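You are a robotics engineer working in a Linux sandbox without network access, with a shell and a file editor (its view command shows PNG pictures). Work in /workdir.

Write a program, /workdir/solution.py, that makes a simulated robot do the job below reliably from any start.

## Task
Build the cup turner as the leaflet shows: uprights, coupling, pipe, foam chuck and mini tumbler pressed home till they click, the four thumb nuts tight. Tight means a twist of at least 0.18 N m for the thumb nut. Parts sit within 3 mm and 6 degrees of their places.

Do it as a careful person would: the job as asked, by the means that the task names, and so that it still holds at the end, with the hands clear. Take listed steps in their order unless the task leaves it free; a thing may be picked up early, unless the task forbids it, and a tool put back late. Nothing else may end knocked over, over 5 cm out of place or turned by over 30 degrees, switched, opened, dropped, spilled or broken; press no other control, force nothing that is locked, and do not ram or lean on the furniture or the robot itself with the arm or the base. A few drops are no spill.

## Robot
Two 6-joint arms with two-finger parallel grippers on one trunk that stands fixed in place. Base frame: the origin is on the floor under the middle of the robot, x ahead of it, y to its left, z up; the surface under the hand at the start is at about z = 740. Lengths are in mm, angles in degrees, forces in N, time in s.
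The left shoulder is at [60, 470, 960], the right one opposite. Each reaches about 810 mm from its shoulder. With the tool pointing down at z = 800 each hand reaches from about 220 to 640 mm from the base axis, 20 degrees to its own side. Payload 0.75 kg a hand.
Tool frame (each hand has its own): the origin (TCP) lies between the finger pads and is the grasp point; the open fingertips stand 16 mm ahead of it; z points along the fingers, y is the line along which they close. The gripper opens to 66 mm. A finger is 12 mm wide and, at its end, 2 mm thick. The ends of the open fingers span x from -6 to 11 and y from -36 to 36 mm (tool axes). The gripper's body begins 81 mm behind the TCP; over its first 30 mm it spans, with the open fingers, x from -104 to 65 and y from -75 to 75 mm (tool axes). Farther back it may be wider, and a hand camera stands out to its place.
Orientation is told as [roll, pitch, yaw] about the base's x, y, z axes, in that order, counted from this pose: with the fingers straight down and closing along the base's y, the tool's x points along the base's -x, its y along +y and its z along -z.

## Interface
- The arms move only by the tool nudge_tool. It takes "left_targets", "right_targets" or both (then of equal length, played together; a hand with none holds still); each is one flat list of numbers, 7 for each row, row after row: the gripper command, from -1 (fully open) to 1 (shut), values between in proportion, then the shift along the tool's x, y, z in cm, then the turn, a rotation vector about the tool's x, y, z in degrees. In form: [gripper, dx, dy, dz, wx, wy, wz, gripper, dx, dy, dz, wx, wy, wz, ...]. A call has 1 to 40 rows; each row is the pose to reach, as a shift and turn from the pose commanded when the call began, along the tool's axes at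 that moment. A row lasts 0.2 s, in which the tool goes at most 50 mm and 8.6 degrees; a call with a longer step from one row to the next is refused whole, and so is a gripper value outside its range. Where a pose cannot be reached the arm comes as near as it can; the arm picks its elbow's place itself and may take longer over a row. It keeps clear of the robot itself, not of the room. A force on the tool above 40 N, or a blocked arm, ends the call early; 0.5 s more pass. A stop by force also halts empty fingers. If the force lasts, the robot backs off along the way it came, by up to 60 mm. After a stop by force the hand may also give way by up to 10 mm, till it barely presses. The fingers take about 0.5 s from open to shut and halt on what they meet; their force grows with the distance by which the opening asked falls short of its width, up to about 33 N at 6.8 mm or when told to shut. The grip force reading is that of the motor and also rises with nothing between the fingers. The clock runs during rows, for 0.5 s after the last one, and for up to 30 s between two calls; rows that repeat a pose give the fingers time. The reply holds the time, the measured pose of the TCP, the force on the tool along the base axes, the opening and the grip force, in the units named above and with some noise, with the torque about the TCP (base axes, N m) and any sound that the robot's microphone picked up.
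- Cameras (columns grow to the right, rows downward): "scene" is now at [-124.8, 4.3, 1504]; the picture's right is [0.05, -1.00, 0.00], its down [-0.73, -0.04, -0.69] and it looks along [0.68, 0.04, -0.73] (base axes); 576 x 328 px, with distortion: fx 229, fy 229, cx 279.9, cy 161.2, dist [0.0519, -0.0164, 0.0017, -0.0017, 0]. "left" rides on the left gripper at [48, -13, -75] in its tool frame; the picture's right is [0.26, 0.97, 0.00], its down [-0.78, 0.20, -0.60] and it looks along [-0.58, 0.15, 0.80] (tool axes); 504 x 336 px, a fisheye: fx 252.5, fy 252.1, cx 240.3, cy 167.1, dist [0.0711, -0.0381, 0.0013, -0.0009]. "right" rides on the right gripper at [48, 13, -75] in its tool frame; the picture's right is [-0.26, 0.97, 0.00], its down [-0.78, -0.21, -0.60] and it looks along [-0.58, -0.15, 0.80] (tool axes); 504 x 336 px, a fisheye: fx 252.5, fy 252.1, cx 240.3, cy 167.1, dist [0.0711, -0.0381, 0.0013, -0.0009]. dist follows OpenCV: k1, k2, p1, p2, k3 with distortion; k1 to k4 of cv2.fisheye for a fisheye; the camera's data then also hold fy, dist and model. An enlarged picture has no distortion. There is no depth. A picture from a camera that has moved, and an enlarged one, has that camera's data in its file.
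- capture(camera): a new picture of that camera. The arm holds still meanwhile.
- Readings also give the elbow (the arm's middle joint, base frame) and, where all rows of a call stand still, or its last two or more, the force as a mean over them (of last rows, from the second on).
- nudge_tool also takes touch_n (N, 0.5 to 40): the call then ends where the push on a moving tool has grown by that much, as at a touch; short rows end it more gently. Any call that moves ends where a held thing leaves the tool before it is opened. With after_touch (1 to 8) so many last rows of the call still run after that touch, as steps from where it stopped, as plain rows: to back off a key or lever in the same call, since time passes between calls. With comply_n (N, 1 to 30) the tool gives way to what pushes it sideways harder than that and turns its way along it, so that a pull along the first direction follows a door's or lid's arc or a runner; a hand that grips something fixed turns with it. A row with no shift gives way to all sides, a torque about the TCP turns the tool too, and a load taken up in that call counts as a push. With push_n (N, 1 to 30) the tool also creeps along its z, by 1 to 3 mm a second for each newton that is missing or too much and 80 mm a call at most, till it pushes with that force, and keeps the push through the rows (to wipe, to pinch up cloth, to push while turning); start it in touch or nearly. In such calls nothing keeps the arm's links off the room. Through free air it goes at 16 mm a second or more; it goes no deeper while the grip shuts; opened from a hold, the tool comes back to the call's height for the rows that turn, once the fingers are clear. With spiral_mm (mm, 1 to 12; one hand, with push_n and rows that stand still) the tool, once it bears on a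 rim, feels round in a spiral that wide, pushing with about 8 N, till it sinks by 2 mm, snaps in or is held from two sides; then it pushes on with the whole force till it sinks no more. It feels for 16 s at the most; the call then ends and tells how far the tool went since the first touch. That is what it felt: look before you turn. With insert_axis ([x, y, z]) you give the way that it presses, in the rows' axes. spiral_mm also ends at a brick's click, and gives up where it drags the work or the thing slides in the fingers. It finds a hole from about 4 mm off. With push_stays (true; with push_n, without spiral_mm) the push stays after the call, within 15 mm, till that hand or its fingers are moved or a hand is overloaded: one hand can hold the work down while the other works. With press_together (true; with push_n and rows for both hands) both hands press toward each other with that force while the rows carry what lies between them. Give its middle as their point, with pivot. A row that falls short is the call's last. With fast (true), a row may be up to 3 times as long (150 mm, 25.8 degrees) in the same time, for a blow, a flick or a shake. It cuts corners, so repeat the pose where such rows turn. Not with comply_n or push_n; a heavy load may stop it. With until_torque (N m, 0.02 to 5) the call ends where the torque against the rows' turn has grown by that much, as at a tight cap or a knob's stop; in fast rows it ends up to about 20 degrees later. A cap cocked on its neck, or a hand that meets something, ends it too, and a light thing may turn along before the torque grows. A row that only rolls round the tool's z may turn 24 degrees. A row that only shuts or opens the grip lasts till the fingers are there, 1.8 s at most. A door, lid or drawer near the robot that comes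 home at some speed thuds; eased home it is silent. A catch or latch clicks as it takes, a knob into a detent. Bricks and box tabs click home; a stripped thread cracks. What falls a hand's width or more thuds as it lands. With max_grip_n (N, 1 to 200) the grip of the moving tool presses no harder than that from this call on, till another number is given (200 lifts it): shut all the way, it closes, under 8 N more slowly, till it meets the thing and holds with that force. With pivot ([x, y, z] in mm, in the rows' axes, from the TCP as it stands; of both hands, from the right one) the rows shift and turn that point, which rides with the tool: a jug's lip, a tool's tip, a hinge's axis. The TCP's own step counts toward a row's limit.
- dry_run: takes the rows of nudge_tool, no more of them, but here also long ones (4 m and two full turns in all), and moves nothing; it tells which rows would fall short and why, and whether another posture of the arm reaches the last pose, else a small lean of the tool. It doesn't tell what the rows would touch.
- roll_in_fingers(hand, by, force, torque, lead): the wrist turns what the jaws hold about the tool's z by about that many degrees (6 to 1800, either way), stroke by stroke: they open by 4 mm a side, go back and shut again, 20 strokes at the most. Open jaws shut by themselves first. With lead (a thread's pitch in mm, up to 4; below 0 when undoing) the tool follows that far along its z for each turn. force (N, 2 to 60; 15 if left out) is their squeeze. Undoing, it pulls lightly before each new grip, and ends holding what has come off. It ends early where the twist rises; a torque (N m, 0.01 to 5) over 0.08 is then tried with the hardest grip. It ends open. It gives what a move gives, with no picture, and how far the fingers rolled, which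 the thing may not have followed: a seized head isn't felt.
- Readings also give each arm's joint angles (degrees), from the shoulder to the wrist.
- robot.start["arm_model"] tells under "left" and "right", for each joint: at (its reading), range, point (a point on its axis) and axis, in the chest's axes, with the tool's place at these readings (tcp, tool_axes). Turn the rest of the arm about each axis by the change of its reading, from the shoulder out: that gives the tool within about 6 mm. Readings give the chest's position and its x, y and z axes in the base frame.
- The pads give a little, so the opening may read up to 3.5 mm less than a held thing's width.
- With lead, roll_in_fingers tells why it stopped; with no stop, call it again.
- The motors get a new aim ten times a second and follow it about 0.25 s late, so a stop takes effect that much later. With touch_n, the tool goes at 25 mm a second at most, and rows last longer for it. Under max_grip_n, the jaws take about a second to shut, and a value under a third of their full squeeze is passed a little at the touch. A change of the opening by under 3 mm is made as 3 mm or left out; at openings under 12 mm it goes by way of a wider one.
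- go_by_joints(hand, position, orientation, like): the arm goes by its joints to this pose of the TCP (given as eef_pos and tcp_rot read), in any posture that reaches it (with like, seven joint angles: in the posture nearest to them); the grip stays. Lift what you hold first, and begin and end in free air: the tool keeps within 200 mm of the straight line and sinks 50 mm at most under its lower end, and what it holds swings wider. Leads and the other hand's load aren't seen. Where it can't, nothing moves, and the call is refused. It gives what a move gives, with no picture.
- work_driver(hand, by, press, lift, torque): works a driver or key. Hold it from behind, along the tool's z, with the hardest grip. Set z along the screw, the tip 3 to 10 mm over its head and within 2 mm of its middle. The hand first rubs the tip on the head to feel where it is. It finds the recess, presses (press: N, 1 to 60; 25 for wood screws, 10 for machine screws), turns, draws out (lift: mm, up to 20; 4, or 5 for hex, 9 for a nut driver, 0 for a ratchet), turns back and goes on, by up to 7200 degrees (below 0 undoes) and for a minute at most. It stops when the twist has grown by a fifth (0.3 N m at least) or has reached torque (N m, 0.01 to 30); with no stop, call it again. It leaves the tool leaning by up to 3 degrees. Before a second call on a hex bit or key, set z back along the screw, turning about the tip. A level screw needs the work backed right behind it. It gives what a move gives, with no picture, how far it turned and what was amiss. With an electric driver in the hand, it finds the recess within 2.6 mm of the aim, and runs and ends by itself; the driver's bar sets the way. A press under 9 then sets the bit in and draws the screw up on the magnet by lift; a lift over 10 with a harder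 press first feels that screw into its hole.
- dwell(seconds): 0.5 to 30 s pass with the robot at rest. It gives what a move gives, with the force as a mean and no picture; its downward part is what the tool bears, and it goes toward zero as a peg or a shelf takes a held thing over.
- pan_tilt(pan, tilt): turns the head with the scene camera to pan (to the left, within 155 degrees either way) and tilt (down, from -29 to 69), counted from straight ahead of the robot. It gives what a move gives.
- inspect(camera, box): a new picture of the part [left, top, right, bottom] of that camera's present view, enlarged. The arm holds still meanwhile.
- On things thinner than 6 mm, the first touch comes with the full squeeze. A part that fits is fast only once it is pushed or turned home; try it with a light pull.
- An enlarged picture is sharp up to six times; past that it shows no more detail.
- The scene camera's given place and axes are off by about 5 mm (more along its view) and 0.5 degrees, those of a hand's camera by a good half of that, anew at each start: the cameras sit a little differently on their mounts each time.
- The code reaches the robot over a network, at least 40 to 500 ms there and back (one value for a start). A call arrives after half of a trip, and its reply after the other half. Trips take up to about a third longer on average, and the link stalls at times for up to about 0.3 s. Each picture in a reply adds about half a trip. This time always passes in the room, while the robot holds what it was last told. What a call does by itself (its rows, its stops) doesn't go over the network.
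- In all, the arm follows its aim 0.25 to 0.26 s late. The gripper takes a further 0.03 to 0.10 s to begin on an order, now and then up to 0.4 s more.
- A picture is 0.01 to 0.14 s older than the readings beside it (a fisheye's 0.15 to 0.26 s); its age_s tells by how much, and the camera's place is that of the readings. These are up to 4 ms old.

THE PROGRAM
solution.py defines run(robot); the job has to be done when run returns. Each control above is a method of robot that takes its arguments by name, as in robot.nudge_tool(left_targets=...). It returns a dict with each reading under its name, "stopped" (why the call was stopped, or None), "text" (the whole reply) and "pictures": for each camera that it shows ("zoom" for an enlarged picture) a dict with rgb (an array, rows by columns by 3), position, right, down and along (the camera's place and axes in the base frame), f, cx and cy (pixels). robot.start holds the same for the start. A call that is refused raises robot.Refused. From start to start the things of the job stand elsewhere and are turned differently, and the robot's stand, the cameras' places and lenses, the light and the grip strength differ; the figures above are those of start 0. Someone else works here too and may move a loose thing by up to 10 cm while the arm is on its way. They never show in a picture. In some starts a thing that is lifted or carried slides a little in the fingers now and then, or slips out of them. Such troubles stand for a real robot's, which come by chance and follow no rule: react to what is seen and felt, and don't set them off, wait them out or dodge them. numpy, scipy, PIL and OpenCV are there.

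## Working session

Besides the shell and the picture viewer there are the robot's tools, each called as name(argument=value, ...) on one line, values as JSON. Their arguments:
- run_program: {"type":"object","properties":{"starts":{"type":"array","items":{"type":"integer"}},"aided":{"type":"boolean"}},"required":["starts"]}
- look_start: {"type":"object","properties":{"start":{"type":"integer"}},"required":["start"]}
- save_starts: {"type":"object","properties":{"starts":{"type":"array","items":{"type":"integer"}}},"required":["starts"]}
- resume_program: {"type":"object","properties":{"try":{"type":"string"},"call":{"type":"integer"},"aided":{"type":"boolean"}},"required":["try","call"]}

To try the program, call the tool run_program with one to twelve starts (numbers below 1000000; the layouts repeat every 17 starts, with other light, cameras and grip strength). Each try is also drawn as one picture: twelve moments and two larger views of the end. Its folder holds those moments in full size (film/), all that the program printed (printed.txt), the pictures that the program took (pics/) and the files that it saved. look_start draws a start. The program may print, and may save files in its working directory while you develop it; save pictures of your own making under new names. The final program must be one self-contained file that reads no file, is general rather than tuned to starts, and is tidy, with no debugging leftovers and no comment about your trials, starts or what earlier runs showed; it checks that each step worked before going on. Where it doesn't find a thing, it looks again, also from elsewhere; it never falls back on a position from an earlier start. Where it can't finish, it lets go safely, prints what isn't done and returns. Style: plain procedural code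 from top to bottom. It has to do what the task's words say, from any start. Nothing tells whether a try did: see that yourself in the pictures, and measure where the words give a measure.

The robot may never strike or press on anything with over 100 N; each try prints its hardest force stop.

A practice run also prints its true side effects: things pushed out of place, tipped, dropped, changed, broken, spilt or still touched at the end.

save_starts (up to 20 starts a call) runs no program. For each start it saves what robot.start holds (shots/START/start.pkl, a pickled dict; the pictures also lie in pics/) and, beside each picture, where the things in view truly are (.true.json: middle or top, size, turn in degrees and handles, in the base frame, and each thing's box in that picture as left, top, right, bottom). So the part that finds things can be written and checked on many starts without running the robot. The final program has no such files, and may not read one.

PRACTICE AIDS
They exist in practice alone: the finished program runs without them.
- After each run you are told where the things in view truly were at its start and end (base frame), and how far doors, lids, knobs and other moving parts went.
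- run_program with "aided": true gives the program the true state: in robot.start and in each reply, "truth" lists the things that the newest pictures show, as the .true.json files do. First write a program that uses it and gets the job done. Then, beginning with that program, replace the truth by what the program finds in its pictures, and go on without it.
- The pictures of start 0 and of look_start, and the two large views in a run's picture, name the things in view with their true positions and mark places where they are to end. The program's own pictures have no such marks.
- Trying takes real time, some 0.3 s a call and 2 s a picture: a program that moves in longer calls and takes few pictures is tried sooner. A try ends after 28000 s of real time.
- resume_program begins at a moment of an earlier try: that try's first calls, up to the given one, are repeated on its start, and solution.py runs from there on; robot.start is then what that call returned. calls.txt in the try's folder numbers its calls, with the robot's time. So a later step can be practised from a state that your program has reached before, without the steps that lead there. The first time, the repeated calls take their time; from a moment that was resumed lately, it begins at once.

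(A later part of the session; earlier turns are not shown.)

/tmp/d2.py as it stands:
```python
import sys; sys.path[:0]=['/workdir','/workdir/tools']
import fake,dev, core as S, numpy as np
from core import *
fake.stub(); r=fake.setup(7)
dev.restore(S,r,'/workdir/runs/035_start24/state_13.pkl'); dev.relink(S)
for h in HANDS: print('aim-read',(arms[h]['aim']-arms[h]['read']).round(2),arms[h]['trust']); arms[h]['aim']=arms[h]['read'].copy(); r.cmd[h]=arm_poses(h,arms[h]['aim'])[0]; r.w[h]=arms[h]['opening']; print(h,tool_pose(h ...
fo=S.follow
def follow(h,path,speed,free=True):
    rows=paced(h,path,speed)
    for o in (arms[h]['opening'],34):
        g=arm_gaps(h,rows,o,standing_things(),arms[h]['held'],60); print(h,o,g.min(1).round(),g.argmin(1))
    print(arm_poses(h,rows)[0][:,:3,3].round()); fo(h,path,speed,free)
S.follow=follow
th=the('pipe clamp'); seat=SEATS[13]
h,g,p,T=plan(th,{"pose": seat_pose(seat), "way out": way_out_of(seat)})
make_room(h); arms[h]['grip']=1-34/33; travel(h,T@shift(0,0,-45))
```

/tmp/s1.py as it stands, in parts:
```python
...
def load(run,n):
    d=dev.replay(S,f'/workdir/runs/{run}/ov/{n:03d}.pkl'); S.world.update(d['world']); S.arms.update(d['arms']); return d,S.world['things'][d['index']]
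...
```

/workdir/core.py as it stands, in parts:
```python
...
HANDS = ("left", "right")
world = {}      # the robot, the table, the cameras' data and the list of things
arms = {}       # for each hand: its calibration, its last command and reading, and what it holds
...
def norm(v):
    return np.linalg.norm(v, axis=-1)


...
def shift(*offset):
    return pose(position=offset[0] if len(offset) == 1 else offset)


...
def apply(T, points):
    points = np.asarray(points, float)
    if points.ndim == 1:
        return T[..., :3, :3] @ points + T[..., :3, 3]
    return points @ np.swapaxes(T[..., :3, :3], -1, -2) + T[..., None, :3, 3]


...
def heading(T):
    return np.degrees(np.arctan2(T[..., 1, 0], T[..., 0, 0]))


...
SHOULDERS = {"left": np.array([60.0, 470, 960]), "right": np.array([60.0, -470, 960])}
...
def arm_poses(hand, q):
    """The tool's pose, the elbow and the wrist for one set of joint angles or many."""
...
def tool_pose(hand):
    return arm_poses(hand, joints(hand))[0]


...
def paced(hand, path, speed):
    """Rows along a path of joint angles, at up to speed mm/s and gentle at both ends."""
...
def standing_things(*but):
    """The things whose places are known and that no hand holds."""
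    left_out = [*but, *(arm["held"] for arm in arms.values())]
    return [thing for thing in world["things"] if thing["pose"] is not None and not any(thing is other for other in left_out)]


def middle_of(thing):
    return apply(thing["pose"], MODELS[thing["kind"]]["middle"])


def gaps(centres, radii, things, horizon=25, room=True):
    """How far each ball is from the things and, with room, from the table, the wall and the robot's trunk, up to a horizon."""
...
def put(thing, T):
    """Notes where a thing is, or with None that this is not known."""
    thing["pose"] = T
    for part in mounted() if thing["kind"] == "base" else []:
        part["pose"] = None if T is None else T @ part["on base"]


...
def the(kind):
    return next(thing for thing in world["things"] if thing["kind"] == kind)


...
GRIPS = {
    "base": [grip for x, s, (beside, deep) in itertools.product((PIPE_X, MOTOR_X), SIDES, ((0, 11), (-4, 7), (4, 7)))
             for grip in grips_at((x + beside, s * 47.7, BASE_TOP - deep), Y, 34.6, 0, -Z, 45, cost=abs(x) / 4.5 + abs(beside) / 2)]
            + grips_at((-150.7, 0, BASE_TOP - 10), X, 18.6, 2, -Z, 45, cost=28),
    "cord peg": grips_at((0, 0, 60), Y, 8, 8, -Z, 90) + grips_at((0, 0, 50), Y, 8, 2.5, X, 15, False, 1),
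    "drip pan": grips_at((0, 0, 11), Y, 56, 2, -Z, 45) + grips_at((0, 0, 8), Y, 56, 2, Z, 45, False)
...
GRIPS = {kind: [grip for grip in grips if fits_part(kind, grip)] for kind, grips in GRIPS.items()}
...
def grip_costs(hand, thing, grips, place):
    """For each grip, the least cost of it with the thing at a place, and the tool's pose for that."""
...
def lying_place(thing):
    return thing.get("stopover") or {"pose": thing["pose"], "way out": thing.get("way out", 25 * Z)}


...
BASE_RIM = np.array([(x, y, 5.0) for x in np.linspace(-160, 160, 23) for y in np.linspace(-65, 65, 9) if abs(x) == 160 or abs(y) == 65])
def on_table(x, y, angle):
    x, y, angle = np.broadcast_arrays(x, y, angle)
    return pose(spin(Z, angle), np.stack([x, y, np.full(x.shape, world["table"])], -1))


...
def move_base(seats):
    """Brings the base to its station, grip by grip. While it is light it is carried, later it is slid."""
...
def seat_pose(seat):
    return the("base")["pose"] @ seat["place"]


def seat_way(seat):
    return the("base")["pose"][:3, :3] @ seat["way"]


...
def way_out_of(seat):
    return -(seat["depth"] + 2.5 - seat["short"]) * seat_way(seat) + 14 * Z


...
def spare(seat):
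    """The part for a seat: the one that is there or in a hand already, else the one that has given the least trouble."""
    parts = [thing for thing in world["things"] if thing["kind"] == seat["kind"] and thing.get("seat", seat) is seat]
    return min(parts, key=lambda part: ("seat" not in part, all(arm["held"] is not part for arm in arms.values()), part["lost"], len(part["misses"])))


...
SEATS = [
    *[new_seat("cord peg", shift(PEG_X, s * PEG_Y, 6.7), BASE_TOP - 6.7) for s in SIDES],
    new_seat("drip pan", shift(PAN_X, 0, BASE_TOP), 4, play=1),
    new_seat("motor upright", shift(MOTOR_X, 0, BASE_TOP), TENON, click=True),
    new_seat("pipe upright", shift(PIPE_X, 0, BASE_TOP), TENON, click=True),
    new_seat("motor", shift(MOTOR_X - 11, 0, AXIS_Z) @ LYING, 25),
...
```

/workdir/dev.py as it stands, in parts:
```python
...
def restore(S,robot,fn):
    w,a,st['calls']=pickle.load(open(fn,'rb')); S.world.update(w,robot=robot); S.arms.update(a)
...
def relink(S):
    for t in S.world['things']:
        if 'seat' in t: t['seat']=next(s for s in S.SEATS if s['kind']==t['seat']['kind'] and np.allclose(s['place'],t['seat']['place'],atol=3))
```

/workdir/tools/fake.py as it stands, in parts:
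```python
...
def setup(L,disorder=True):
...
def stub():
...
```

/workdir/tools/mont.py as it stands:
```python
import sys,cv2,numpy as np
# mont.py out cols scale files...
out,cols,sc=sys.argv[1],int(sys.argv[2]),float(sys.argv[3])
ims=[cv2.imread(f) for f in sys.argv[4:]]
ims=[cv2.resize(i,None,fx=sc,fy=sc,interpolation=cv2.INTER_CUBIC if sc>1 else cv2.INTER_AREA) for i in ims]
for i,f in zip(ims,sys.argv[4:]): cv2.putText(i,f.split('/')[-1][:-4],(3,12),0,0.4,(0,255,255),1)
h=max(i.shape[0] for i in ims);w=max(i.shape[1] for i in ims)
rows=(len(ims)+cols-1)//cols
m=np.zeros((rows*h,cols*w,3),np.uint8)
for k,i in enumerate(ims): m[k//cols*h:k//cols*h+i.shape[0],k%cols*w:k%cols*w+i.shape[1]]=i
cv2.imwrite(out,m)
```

View /tmp/m.jpg

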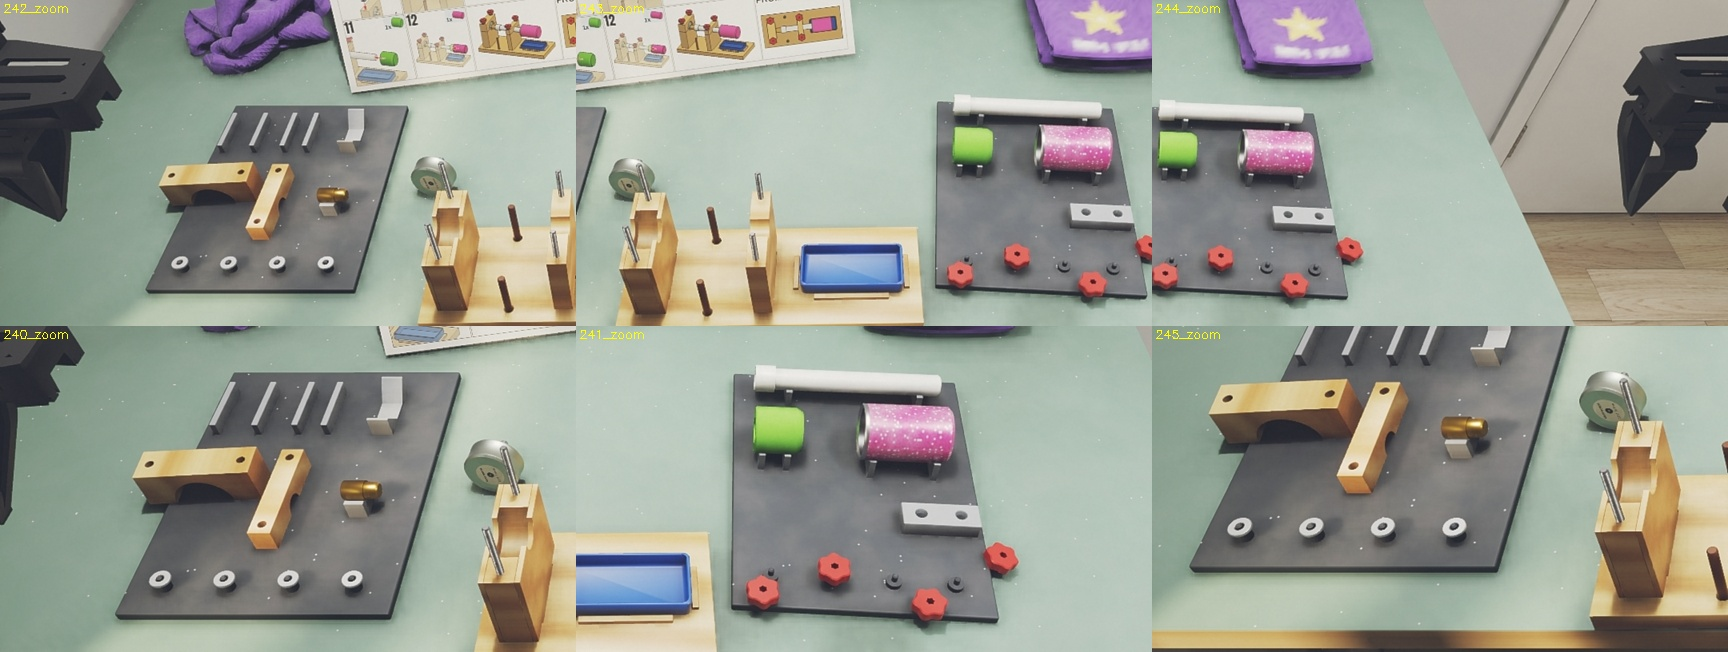

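```bash
cd /workdir; grep -n -A50 "=== SEAT 12" runs/035_start24/log.txt | cut -c1-230; python3 /tmp/d2.py 2>&1 | tail -40
```

```text
714:[711 1552s] === SEAT 12 pipe
715-[711 1552s] station [422.6  13.5 739.4] base [422.6  13.5 739.4] -91
716-[711 1552s] PLAN pipe right w 26.6 firm here tcp [ 653.5 -276.   781.3] z [0.23, 0.5, -0.84] x [0.12, -0.87, -0.48] 0.6s
717-[714 1562s]   #325 pipe right sc 0.88 su 0 [-0.7  0.8  0.  -0.2 -0.   0.1] 0.3s
718-[715 1565s]   settle 1 [-0.7  0.4 -1.7 -0.   0.3 -0. ]
719-[718 1570s]   settle 2 [-0.3 -0.5 -0.4 -0.1 -0.1  0.1]
720-[719 1571s]   shut tcp [ 652.5 -275.8  780.9] F [0.1 0.  0.1] M [-0.01, -0.07, -0.07] w 25.2 g 32.9
721-[720 1574s] PLAN pipe right w 26.6 firm seat tcp [424.1  86.7 850.3] z [0.01, 0.5, -0.87] x [-0.02, -0.87, -0.5] 0.8s
722-[725 1588s]   hold_down tcp [430.  149.5 889.4] F [ 3.3 -2.3 17.1] M [-0.2, 0.3, -0.16] w 0.0 g 0.1
723-[726 1588s]   #326 base+ right sc 0.48 su 1 [-0.   1.  -0.1  0.2  0.   0.1] 0.7s
724-[727 1588s]   #327 base+ scene sc 0.52 su 1 [-0.9 -0.5  0.1  0.   0.1 -0.4] 0.6s
725-[727 1588s]   #329 pipe right+scene sc 0.56 su 1 [-0.1  0.7  2.3 -1.4  0.1 -0.4] 0.9s
726-[727 1588s]   #331 pipe right+scene sc 0.56 su 0 [-0.1  0.7  2.3 -1.4  0.1 -0.4] 1.1s
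727-[732 1600s]   settle 5 [-0.4  1.1  0.  -0.4 -0.2 -0.1]
728-[733 1600s]   #332 base+ right sc 0.54 su 1 [-0.5 -0.2  0.2  0.2  0.3 -0.3] 0.7s
729-[734 1600s]   #333 base+ scene sc 0.53 su 0 [-0.  -0.5  0.1  0.  -0.1  0. ] 0.6s
730-[734 1600s]   #335 pipe right+scene sc 0.65 su 4 [ 0.5 -0.  -0.1  0.3  0.1  0.7] 0.8s
731-[735 1604s]   push n2 f0 miss [ 0.1 -1.5 -1.4 -0.4  0.1  0.3] tcp [423.9  77.1 849.1] F [-6.4 -8.6  0.1] help [430.  149.7 889.2] [ 1.  -0.7 18.9]
732-[736 1606s]   push n2 f0 miss [ 0.5 -0.9 -1.4 -0.5  0.2  0.1] tcp [424.3  81.2 849.2] F [-7.9 -8.5 -0.2] help [430.  149.7 889.2] [ 1.6 -0.4 19.1]
733-[737 1607s]   push n2 f0 miss [ 0.5 -1.1 -1.6 -0.4 -0.   0.1] tcp [424.3  85.1 849. ] F [-7.2 -8.2 -0.7] help [430.  149.7 889.2] [ 1.2 -0.6 18.5]
734-[738 1609s]   push n2 f0 miss [ 0.4 -2.5 -0.7 -0.6  0.1  0.1] tcp [424.4  87.6 849.9] F [ -8.4 -12.7   1.1] help [430.  149.8 889.2] [ 1.6 -0.3 18.9]
735-[739 1610s]   >> nudge_tool None ['heard: snap']
736-[739 1610s]   push n2 f0 miss [ 0.4 -2.8 -0.3 -0.5  0.5  0.1] tcp [424.5  89.8 850.3] F [ -6.7 -13.2   7.6] help [430.  150.4 889.1] [ 1.7 -0.8 17.6]
737-[740 1612s]   work_in left -1.6 tcp [424.5  89.3 850.1] F [-0.7 -0.7  3.7] M [0.14, -0.06, 0.0] w 24.8 g 32.7
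738-[743 1617s] SAVED 13 real 1962 cpu 266 {'real_nudge_tool': 1399, 'n_nudge_tool': 563, 'real_pan_tilt': 2, 'n_pan_tilt': 1, 'real_capture': 1, 'n_capture': 1, 'real_inspect': 285, 'n_inspect': 178}
739-[743 1617s] === SEAT 13 pipe clamp
740-[743 1617s] station [421.5  14.9 739.4] base [421.5  14.9 739.4] -91
741-[743 1617s] PLAN pipe clamp left w 20 firm here tcp [515.8 313.4 778.7] z [0.26, -0.0, -0.97] x [-0.97, 0.01, -0.26] 0.2s
742-[745 1624s]   >> nudge_tool stopped in row 8 (left hand): the force on the tool passed its limit at 54 N (the readings are from after the stop); the commanded pose is now the measured one ['stopped in row 8 (left hand): the fo
743-[745 1624s] PRINT Setback: the move was stopped: stopped in row 8 (left hand): the force on the tool passed its limit at 54 N (the readings are from after the stop); the commanded pose is now the measured one.
744-[748 1630s] station [421.5  14.9 739.4] base [421.5  14.9 739.4] -91
745-[748 1630s] PLAN pipe clamp left w 20 firm here tcp [515.8 313.4 778.7] z [0.26, -0.0, -0.97] x [-0.97, 0.01, -0.26] 0.2s
746-[750 1634s]   #336 pipe clamp left sc 0.75 su 2 [-0.8 -1.2  1.1 -0.5 -0.9  0.3] 0.3s
747-[752 1638s]   settle 2 [ 0.2 -0.8 -0.2 -0.3 -0.2 -0.3]
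748-[754 1642s]   settle 1 [ 0.1  0.5 -0.8  0.2  0.3  0. ]
749-[755 1643s]   shut tcp [515.  312.2 779.3] F [ 0.9 -0.1  0.5] M [0.09, -0.04, 0.0] w 18.9 g 33.1
750-[756 1646s] PLAN pipe clamp left w 20 firm seat tcp [421.4  22.9 871.5] z [0.25, -0.01, -0.97] x [-0.97, 0.02, -0.25] 0.3s
751-[758 1650s]   #337 base+ left sc 0.16 su 1 [ 0.   1.7 -0.1 -0.3  0.1 -0.1] 0.7s
752-[758 1650s]   #338 base+ left sc 0.19 su 2 [-9.4  2.9 -0.6  0.1  0.1 -1.3] 0.8s
753-[758 1650s] PRINT Setback: the base is not where it was.
754-[762 1658s]   #339 left tray scene sc 0.79 su 2 [-1.  -0.1 -0.1 -0.   0.1  0. ] 0.4s
755-[763 1658s]   #340 right tray scene sc 0.90 su 1 [-1.8 -0.2 -0.2  0.1  0.1 -0.1] 0.2s
756-[767 1658s]   #341 search base scene sc 0.23 su 1 ov 0.17 [413.2  34.5 817.2] up [-0.0, 0.0, 1.0] 2.9s
757-[768 1658s]   #342 search base scene sc 0.05 su 0 ov 0.02 [ 873.8 -481.5  818.3] up [-0.0, -0.0, 1.0] 2.5s
758-[769 1658s]   #343 search base scene sc 0.08 su 0 ov 0.00 [844.   46.7 817.9] up [-0.0, 0.0, 1.0] 2.0s
759-[772 1674s]   #344 search base right sc 0.20 su 1 ov 0.24 [416.1  27.2 819.3] up [0.0, -0.0, 1.0] 2.8s
760-[776 1687s]   #345 search base right sc 0.10 su 0 ov 0.19 [ 314.7 -643.3  818. ] up [-0.0, -0.0, 1.0] 2.8s
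761-[777 1687s]   #346 search base right sc 0.04 su 0 ov 0.01 [ 831.3 -530.2  817.6] up [0.0, -0.0, 1.0] 2.5s
762-[778 1698s] PRINT Setback: the base was not found.
763-[781 1701s]   #347 left tray scene sc 0.79 su 2 [-1.  -0.1 -0.1 -0.   0.1  0. ] 0.3s
764-[782 1701s]   #348 right tray scene sc 0.90 su 1 [-1.8 -0.2 -0.2  0.1  0.1 -0.1] 0.2s
aim-read [ 0.  -2.  -0.7 -0.2  0.1 -0.4] 1
left [426.5 151.3 907.2] [-0.  -0.7 -0.7] [-0.   0.7 -0.7] [-25.9  20.6 103.9 -56.8  49.4  10.3] 1.9
aim-read [ 0.2 -1.6 -0.5 -0.1 -0.1  0.1] 1
right [426.4  65.3 890.5] [ 0.   0.5 -0.9] [-1.  0.  0.] [ 50.3  52.   44.   20.   62.6 -44.2] 37.0
right 37.0 [25. 41. 60. 60. 60. 60. 60. 60. 60. 60. 60. 60. 60. 60. 60.] [23  5  0  0  0  0  0  0  0  0  0  0  0  0  0]
right 34 [25. 42. 60. 60. 60. 60. 60. 60. 60. 60. 60. 60. 60. 60. 60.] [29  5  0  0  0  0  0  0  0  0  0  0  0  0  0]
[[ 430.   51.  906.]
 [ 433.   20.  937.]
 [ 434.  -13.  966.]
 [ 431.  -47.  993.]
 [ 424.  -83. 1017.]
 [ 415. -119. 1039.]
 [ 401. -156. 1058.]
 [ 385. -193. 1074.]
 [ 365. -229. 1087.]
 [ 342. -265. 1097.]
 [ 317. -299. 1104.]
 [ 290. -331. 1107.]
 [ 263. -361. 1106.]
 [ 234. -387. 1103.]
 [ 220. -399. 1100.]]
left 1.9 [28. 32. 26. 40. 60. 60. 57. 39. 34.] [2 0 5 5 0 0 2 2 2]
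left 34 [22. 30. 25. 26. 47. 60. 49. 38. 35.] [14  2  3  5 40  0  2  2  5]
[[427. 151. 928.]
 [431. 162. 934.]
 [439. 183. 910.]
 [448. 206. 888.]
 [459. 229. 869.]
 [470. 254. 853.]
 [483. 279. 839.]
 [497. 302. 827.]
 [504. 313. 822.]]
```

```bash
cd /workdir; python3 - <<'E'
import sys; sys.path[:0]=['/workdir','/workdir/tools']
import pickle,core as S,numpy as np,re
np.set_printoptions(precision=1,suppress=True)
for s in (19,24,38):
    for k in (12,13):
        w,a,c=pickle.load(open(f'runs/035_start{s}/state_{k}.pkl','rb')); S.world.update(w); S.arms.update(a)
        T=S.tool_pose('left'); print(s,k,T[:3,3],T[:3,2],T[:3,1],a['left']['force'],a['left']['aim']-a['left']['read'])
    print([l[l.index('hold_down'):][:50] for l in open(f'runs/035_start{s}/log.txt') if 'hold_down' in l])
E
cd runs/035_start24; python3 /workdir/tools/mont.py /tmp/m.jpg 2 1.5 ov/327.jpg ov/333.jpg ov/339.jpg ov/341.jpg
```

```text
19 12 [315.2 127.  900.6] [-0.  0. -1.] [-1.   0.1  0. ] [ 1.2 -2.2  0.1] [ 0.  -1.3 -0.2  0.1 -0.1 -0. ]
19 13 [381.2 198.1 808.9] [-0.3 -0.4 -0.9] [-0.1  0.9 -0.4] [ 1.8 -1.9 -1. ] [ 0.  -1.3 -0.4 -0.   0.  -0.1]
['hold_down tcp [ 255.2 -102.   777.4] F [-0.8 -3.9 ', 'hold_down tcp [381.8 198.4 777.7] F [ 2.2 -0.2 23.', 'hold_down tcp [323.8 180.1 895.7] F [0.1 0.7 5. ] ']
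24 12 [421.5  94.  897.2] [ 0.  0. -1.] [-1.  0. -0.] [ 0.7 -1.4 -0.3] [ 0.1 -1.4 -0.5  0.2  0.1 -0. ]
24 13 [426.5 151.3 907.2] [-0.  -0.7 -0.7] [-0.   0.7 -0.7] [ 1.3 -2.6 -8.3] [ 0.  -2.  -0.7 -0.2  0.1 -0.4]
['hold_down tcp [ 370.8 -139.8  776.8] F [-0.3  0.3 ', 'hold_down tcp [430.  149.5 889.4] F [ 3.3 -2.3 17.', 'hold_down tcp [431.6 -16.5 893.7] F [ 3.8 -2.  19.', 'hold_down tcp [427.7 -17.6 893.7] F [ 4.  -4.3 20.', 'hold_down tcp [428.6 -17.8 893.6] F [-0.9  3.  16.']
38 12 [351.5 102.5 904.1] [ 0.   0.2 -1. ] [-1.   0.1 -0. ] [ 0.1 -0.8 -0.6] [ 0.  -1.2 -0.5  0.  -0.   0.1]
38 13 [425.7 181.7 809.2] [-0.3 -0.4 -0.9] [-0.1  0.9 -0.4] [-1.5  1.5 -1. ] [ 0.  -1.5  0.1 -0.2 -0.1 -0.1]
['hold_down tcp [ 294.1 -116.9  778.3] F [ 3.4  2.1 ', 'hold_down tcp [421.1 184.8 777. ] F [ 2.7  1.  24.', 'hold_down tcp [353.8 151.8 894.1] F [ 4.4 -2.8 23.', 'hold_down tcp [353.3 151.9 893.9] F [ 3.5 -1.9 26.', 'hold_down tcp [352.2 151.9 893.9] F [ 1.5 -0.3 26.']
```

View /tmp/m.jpg

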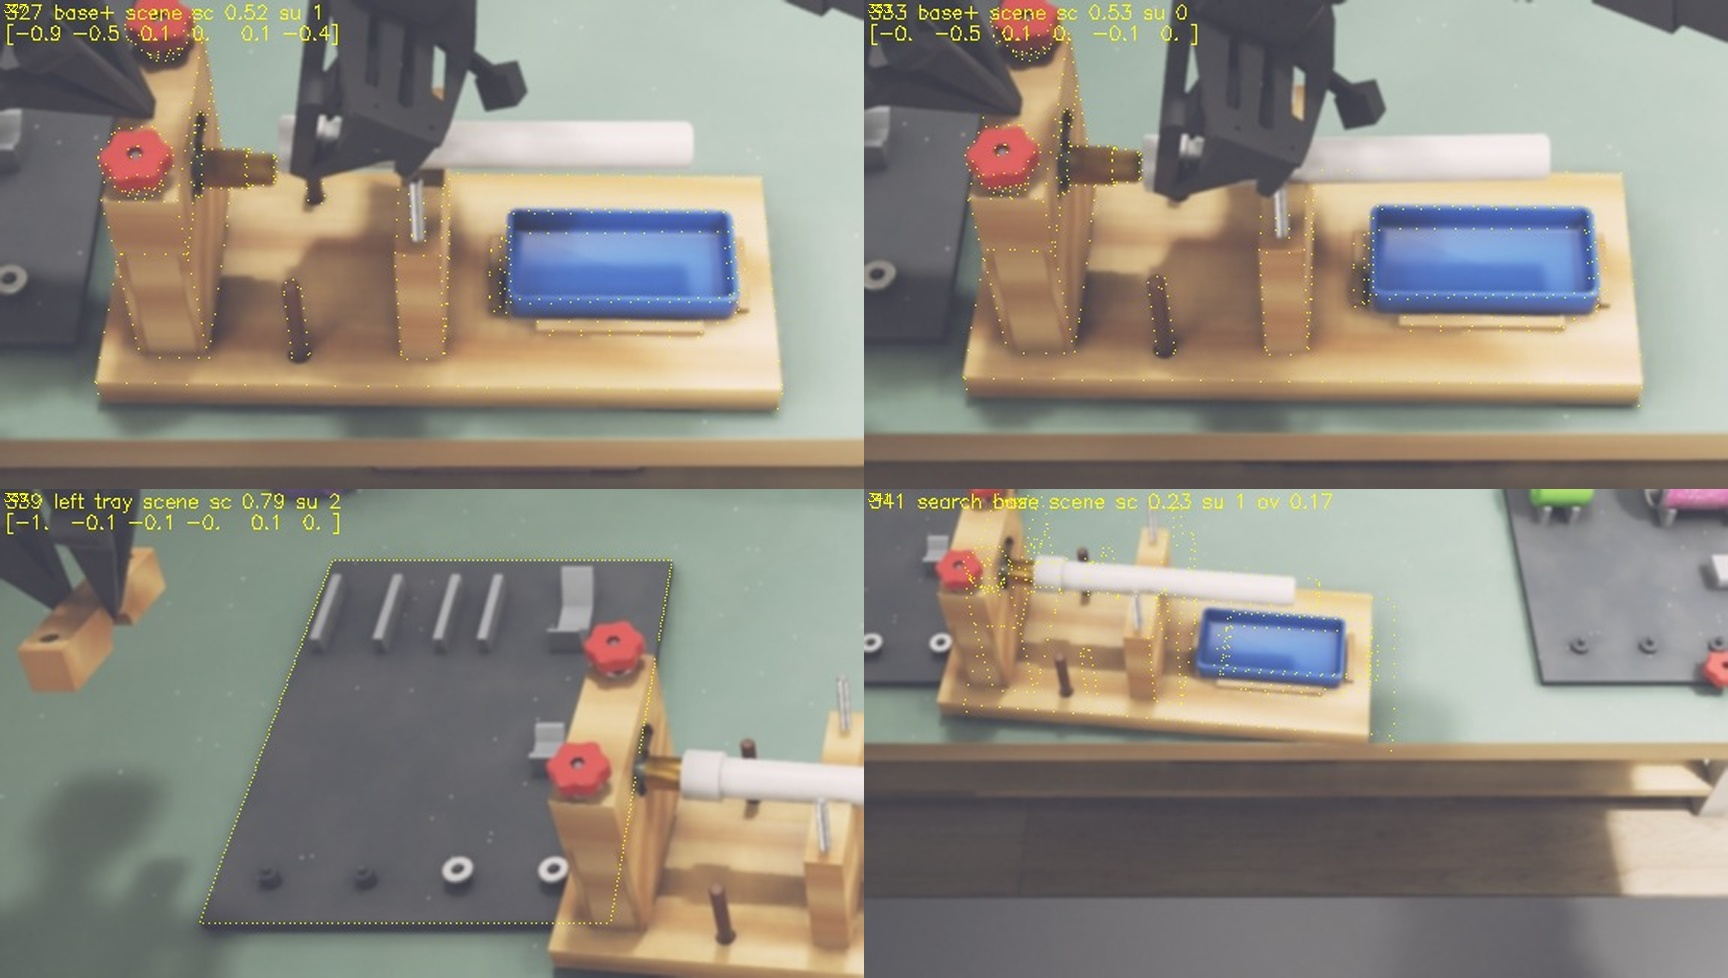

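```bash
cd /workdir; grep -n -A40 "=== SEAT 15" runs/035_start38/log.txt | cut -c1-200; cat > /tmp/d3.py <<'E'
import sys; sys.path[:0]=['/workdir','/workdir/tools']
import fake,dev, core as S, numpy as np
from core import *
fake.stub(); r=fake.setup(4)
dev.restore(S,r,'/workdir/runs/035_start38/state_15.pkl'); dev.relink(S)
for h in HANDS: arms[h]['aim']=arms[h]['read'].copy(); r.cmd[h]=arm_poses(h,arms[h]['aim'])[0]; r.w[h]=arms[h]['opening']
seat=SEATS[15]; th=spare(seat); place={"pose": shift(-seat["short"] * seat_way(seat)) @ seat_pose(seat), "way out": way_out_of(seat)}
print(middle_of(th),place['pose'][:3,3],norm((place['pose'][:3,3]-SHOULDERS['left'])[:2]))
for p in (lying_place(th),place):
    print([grip_costs(h,th,GRIPS['washer'],p)[0].round(1) for h in HANDS])
print([(t['kind'],middle_of(t).round()) for t in world['things'] if t['kind'] in('washer','left tray','base')])
E
python3 /tmp/d3.py
```

```text
789:[950 1797s] === SEAT 15 washer
790-[950 1797s] station [352.7  29.5 739.5] base [352.7  29.5 739.5] -91
791-[950 1797s] PLAN washer left w 16.4 firm here tcp [371.  240.  772.9] z [-0.22, -0.13, -0.97] x [0.84, 0.48, -0.26] 0.4s
792-[952 1803s]   #339 washer left sc 0.49 su 1 [-1.4 -0.7 -1.1  0.1  0.5 -0.1] 0.3s
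793-[953 1806s]   settle 1 [ 0.6  0.3 -0.5  0.1 -0.2  0. ]
794-[956 1810s]   settle 2 [ 0.6 -0.2 -0.9 -0.1  0.   0. ]
795-[957 1812s]   shut tcp [370.4 238.8 771. ] F [-0.8  0.4 -0.1] M [0.05, -0.05, 0.02] w 15.6 g 32.8
796-[958 1814s] PRINT Setback: no grip on the washer leads to its place.
797-[960 1818s] station [358.  -50.  739.5] base [352.7  29.5 739.5] -91
798-[962 1822s]   #340 base+ left sc 0.56 su 0 [-0.3  0.1  0.6  0.1  0.1 -0.1] 0.6s
799-[963 1825s]   settle 1 [-0.5 -0.8  0.2 -0.1  0.2 -0.2]
800-[964 1826s]   settle 0 [ 0.3 -0.   0.2  0.  -0.1  0. ]
801-[965 1828s]   shut tcp [353.2 154.8 886.2] F [ 0.1 -0.4 -0.3] M [-0.17, -0.02, 0.0] w 30.9 g 32.6
802-[971 1835s]   #341 base+ left sc 0.53 su 0 [ 0.6  0.3 -0.4 -0.  -0.   0.3] 0.6s
803-[971 1835s] station [358.  -50.  739.5] base [352.4  30.7 739.5] -91
804-[973 1838s]   #342 base+ left sc 0.57 su 0 [-0.1 -0.1 -0.1  0.1 -0.2 -0. ] 0.5s
805-[974 1841s]   settle 1 [ 0.2 -0.9  0.1 -0.1  0.  -0. ]
806-[975 1843s]   settle 0 [ 0.3 -0.3 -0.4  0.1 -0.1 -0.1]
807-[976 1844s]   shut tcp [351.8 155.3 884.9] F [ 1.8 -1.5 -0.1] M [-0.12, 0.0, 0.0] w 30.9 g 32.6
808-[982 1851s]   #343 base+ left sc 0.57 su 0 [ 0.5 -0.5 -0.4  0.1 -0.2  0.3] 0.5s
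809-[982 1851s] station [358.  -50.  739.5] base [351.3  31.4 739.5] -91
810-[984 1854s]   #344 base+ left sc 0.59 su 0 [-0.1 -0.   0.3  0.1 -0.  -0. ] 0.6s
811-[985 1857s]   settle 1 [-0.2  0.2  0.9 -0.2 -0.2 -0. ]
812-[986 1858s]   settle 0 [-0.6  0.7 -0.   0.   0.  -0. ]
813-[987 1860s]   shut tcp [349.5 157.1 885.6] F [-0.3 -0.1 -0.1] M [-0.2, -0.08, 0.01] w 30.9 g 32.9
814-[993 1868s]   #345 base+ left sc 0.57 su 0 [ 0.6 -0.5  0.2  0.1  0.1 -0.1] 0.6s
815-[993 1868s] station [358.  -50.  739.5] base [350.4  32.8 739.5] -91
816-[995 1871s]   #346 base+ left sc 0.56 su 0 [ 0.3  0.5 -0.1  0.2 -0.1  0. ] 0.6s
817-[996 1874s]   settle 1 [-0.1 -0.7 -0.2 -0.1 -0.1 -0.1]
818-[999 1878s]   settle 2 [-0.3  0.7 -0.8 -0.  -0.2 -0.2]
819-[1000 1880s]   shut tcp [349.4 158.8 884.8] F [-0.9  1.2 -0.1] M [-0.19, -0.12, 0.04] w 30.9 g 32.4
820-[1006 1887s]   #347 base+ left sc 0.53 su 1 [ 0.4 -2.  -0.   0.2  0.1 -0.1] 0.6s
821-[1006 1887s] station [358.  -50.  739.5] base [351.7  26.5 739.5] -91
822-[1008 1890s]   #348 base+ left sc 0.56 su 0 [ 0.1 -0.3 -0.2  0.2 -0.1  0. ] 0.6s
823-[1010 1894s]   settle 2 [ 0.4  0.3  1.9 -0.3 -0.  -0. ]
824-[1011 1896s]   settle 0 [ 0.3 -0.1 -0.2  0.  -0.1 -0.2]
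825-[1012 1898s]   shut tcp [351.6 151.2 885.3] F [ 0.   0.7 -0.4] M [-0.23, -0.08, 0.03] w 30.9 g 32.7
826-[1018 1905s]   #349 base+ left sc 0.53 su 0 [ 0.4 -0.1 -0.3  0.2 -0.   0.2] 0.4s
827-[1018 1905s] station [358.  -50.  739.5] base [351.5  27.  739.5] -91
828-[1020 1907s]   #350 base+ left sc 0.55 su 0 [ 0.4 -0.7  0.5  0.1  0.   0.3] 0.5s
829-[1021 1910s]   settle 1 [ 0.4 -0.9 -0.9  0.1  0.1  0. ]
[370.7 239.8 760. ] [313.1  39.4 868.3] 499.5251880876944
[array([2.6, 2.7, inf, inf, 2.7, 2.6, inf, inf]), array([inf, inf, inf, inf, inf, inf, inf, inf])]
[array([3.6, 4.2, 2.1, 2.1, 4.2, 3.6, 2.8, 2.8]), array([4.5, 4.7, 2.8, 2.8, 4.7, 4.5, 3.5, 3.5])]
[('base', array([353.,  30., 754.])), ('left tray', array([494., 321., 753.])), ('washer', array([395., 156., 879.])), ('washer', array([317., 156., 879.])), ('washer', array([393.,  37., 866.])), ('washer', array([371., 240., 760.]))]
```

```bash
cd /workdir; sed -n '89,116p' runs/035_start38/log.txt | cut -c1-250; cat > /tmp/d4.py <<'E'
import sys; sys.path[:0]=['/workdir','/workdir/tools']
import fake,dev, core as S, numpy as np
from core import *
fake.stub(); r=fake.setup(4)
dev.restore(S,r,'/workdir/runs/035_start38/state_0.pkl'); dev.relink(S)
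for h in HANDS: arms[h]['aim']=arms[h]['read'].copy(); r.cmd[h]=arm_poses(h,arms[h]['aim'])[0]; r.w[h]=arms[h]['opening']
put(the('base'),on_table(359.7,-23.7,180))
fo=S.follow
def follow(h,path,speed,free=True):
    if arms[h]['held'] and len(path)>8:
        rows=paced(h,path,speed); T=arm_poses(h,rows)[0]; B=T@arms[h]['held']['in hand']
        for q,t,b in zip(rows,T,B): print(h,q,t[:3,3].round(),t[:3,2].round(2),b[:3,3].round(),round(heading(b)),apply(b,BASE_RIM)[:,0].min().round(),gaps(apply(b,BASE_RIM),0,standing_things(),50,False).min().round())
    fo(h,path,speed,free)
S.follow=follow
move_base(SEATS)
E
python3 /tmp/d4.py
```

```text
[47 106s] === SEAT 0 cord peg
[47 106s] station [358.   34.  739.5] base [537.9  -1.  739.5] 103
[49 121s]   #62 base+ right sc 0.79 su 2 [0.5 1.2 1.1 0.4 0.2 0. ] 0.4s
[50 124s]   settle 1 [ 0.2  0.4  1.7 -0.1  0.1  0.1]
[51 126s]   settle 0 [-0.4 -0.1  0.7 -0.1  0.   0.1]
[52 127s]   shut tcp [ 519.8 -128.7  768.7] F [-5.8 -3.8  0.3] M [0.05, -0.07, -0.04] w 34.2 g 33.2
[58 140s]   #63 base+ right sc 0.77 su 2 [ 1.1  1.3 -0.7  0.1 -0.3 -0.7] 0.5s
[58 140s] station [358.   34.  739.5] base [359.7 -23.7 739.5] 180
[61 154s]   #64 base+ left sc 0.74 su 3 [ 0.1 -0.5 -0.9  0.  -0.6 -0.3] 0.3s
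[64 159s]   settle 3 [ 0.7 -0.7  1.5  0.1 -0.   0.1]
[67 164s]   settle 2 [ 0.3  0.5  0.6  0.3  0.2 -0.1]
[68 165s]   shut tcp [365.4  23.9 766.4] F [-0.1  0.3 -0.1] M [0.05, 0.01, -0.03] w 34.2 g 32.9
[70 171s]   >> nudge_tool stopped in row 15 (left hand): the arm was blocked; the commanded pose is now the measured one ['stopped in row 15 (left hand): the arm was blocked; the commanded pose is now the measured one']
[70 171s] PRINT Setback: the move was stopped: stopped in row 15 (left hand): the arm was blocked; the commanded pose is now the measured one.
[75 181s] station [358.   34.  739.5] base [332.5  19.8 739.5] -110
[77 186s]   #65 base+ left sc 0.08 su 0 [-0.3  0.1  0.4 -0.  -0.  -0.1] 0.4s
[77 186s]   #66 base+ left sc 0.19 su 5 [-10.4   5.4  -0.6   0.1  -0.   -9.4] 0.4s
[77 186s] PRINT Setback: the base is not where it was.
[81 194s]   #67 left tray scene sc 0.84 su 1 [-0.9 -2.3 -0.1  0.   0.1  0.1] 0.2s
[82 194s]   #68 right tray scene sc 0.77 su 0 [-0.5  0.9  0.1 -0.   0.  -0.2] 0.2s
[86 194s]   #69 search base scene sc 0.71 su 3 ov 0.58 [325.1  15.6 756.6] up [-0.0, 0.0, 1.0] 1.2s
[86 194s] station [358.   34.  739.5] base [325.2  15.6 739.5] -126
[88 203s]   #70 base+ left sc 0.57 su 4 [ 3.  -0.  -1.9  0.2 -0.4  0.3] 0.4s
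[89 206s]   settle 1 [-0.9 -0.   0.5  0.  -0.2 -0.2]
[97 217s]   settle 7 [-0.5  1.2 -0.5 -0.6 -0.5 -0.2]
[98 219s]   shut tcp [291.8  49.4 764.2] F [ 0.7 -1.4  0.5] M [0.15, -0.12, 0.01] w 34.2 g 33.0
[104 228s]   #71 base+ left sc 0.70 su 1 [ 0.1  0.5  0.7 -0.2  0.2  0.2] 0.4s
[104 228s] station [358.   34.  739.5] base [357.   37.8 739.5] -90
left [-55.8  49.1  66.5   0.   64.4 120.8] [362.  26. 782.] [ 0. -0. -1.] [360. -22. 755.] -177 196.0 50.0
left [-56.   47.7  69.3   0.   63.  113.6] [356.  31. 782.] [ 0. -0. -1.] [360. -17. 755.] -170 190.0 50.0
left [-56.3  46.5  71.7   0.   61.8 106.3] [350.  34. 782.] [ 0. -0. -1.] [359. -13. 755.] -163 187.0 50.0
left [-56.7  45.4  73.8   0.   60.8  99.1] [344.  37. 782.] [ 0. -0. -1.] [359.  -8. 755.] -156 187.0 50.0
left [-57.1  44.5  75.5   0.   59.9  91.8] [339.  40. 782.] [ 0. -0. -1.] [359.  -4. 755.] -149 189.0 50.0
left [-57.5  43.8  77.    0.   59.2  84.5] [334.  41. 782.] [ 0. -0. -1.] [359.   1. 755.] -142 193.0 50.0
left [-57.9  43.2  78.3   0.   58.6  77.1] [329.  42. 782.] [ 0.  0. -1.] [359.   5. 755.] -135 200.0 43.0
left [-58.3  42.7  79.2   0.   58.1  69.8] [324.  43. 782.] [ 0.  0. -1.] [359.  10. 755.] -128 209.0 32.0
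left [-58.6  42.3  79.9   0.   57.8  62.5] [320.  43. 782.] [ 0.  0. -1.] [359.  14. 755.] -121 220.0 24.0
left [-59.   42.1  80.4   0.   57.5  55.3] [317.  43. 782.] [ 0.  0. -1.] [358.  18. 755.] -114 234.0 19.0
left [-59.3  42.   80.6   0.   57.4  48. ] [314.  42. 782.] [ 0.  0. -1.] [358.  23. 755.] -107 249.0 16.0
left [-59.6  41.9  80.7   0.   57.4  40.8] [312.  41. 782.] [ 0.  0. -1.] [358.  27. 755.] -100 265.0 18.0
left [-59.8  42.   80.6   0.   57.4  33.7] [311.  40. 782.] [ 0.  0. -1.] [358.  32. 755.] -93 284.0 18.0
left [-59.9  42.   80.5   0.   57.5  30.1] [310.  39. 782.] [ 0.  0. -1.] [358.  34. 755.] -90 293.0 16.0
```

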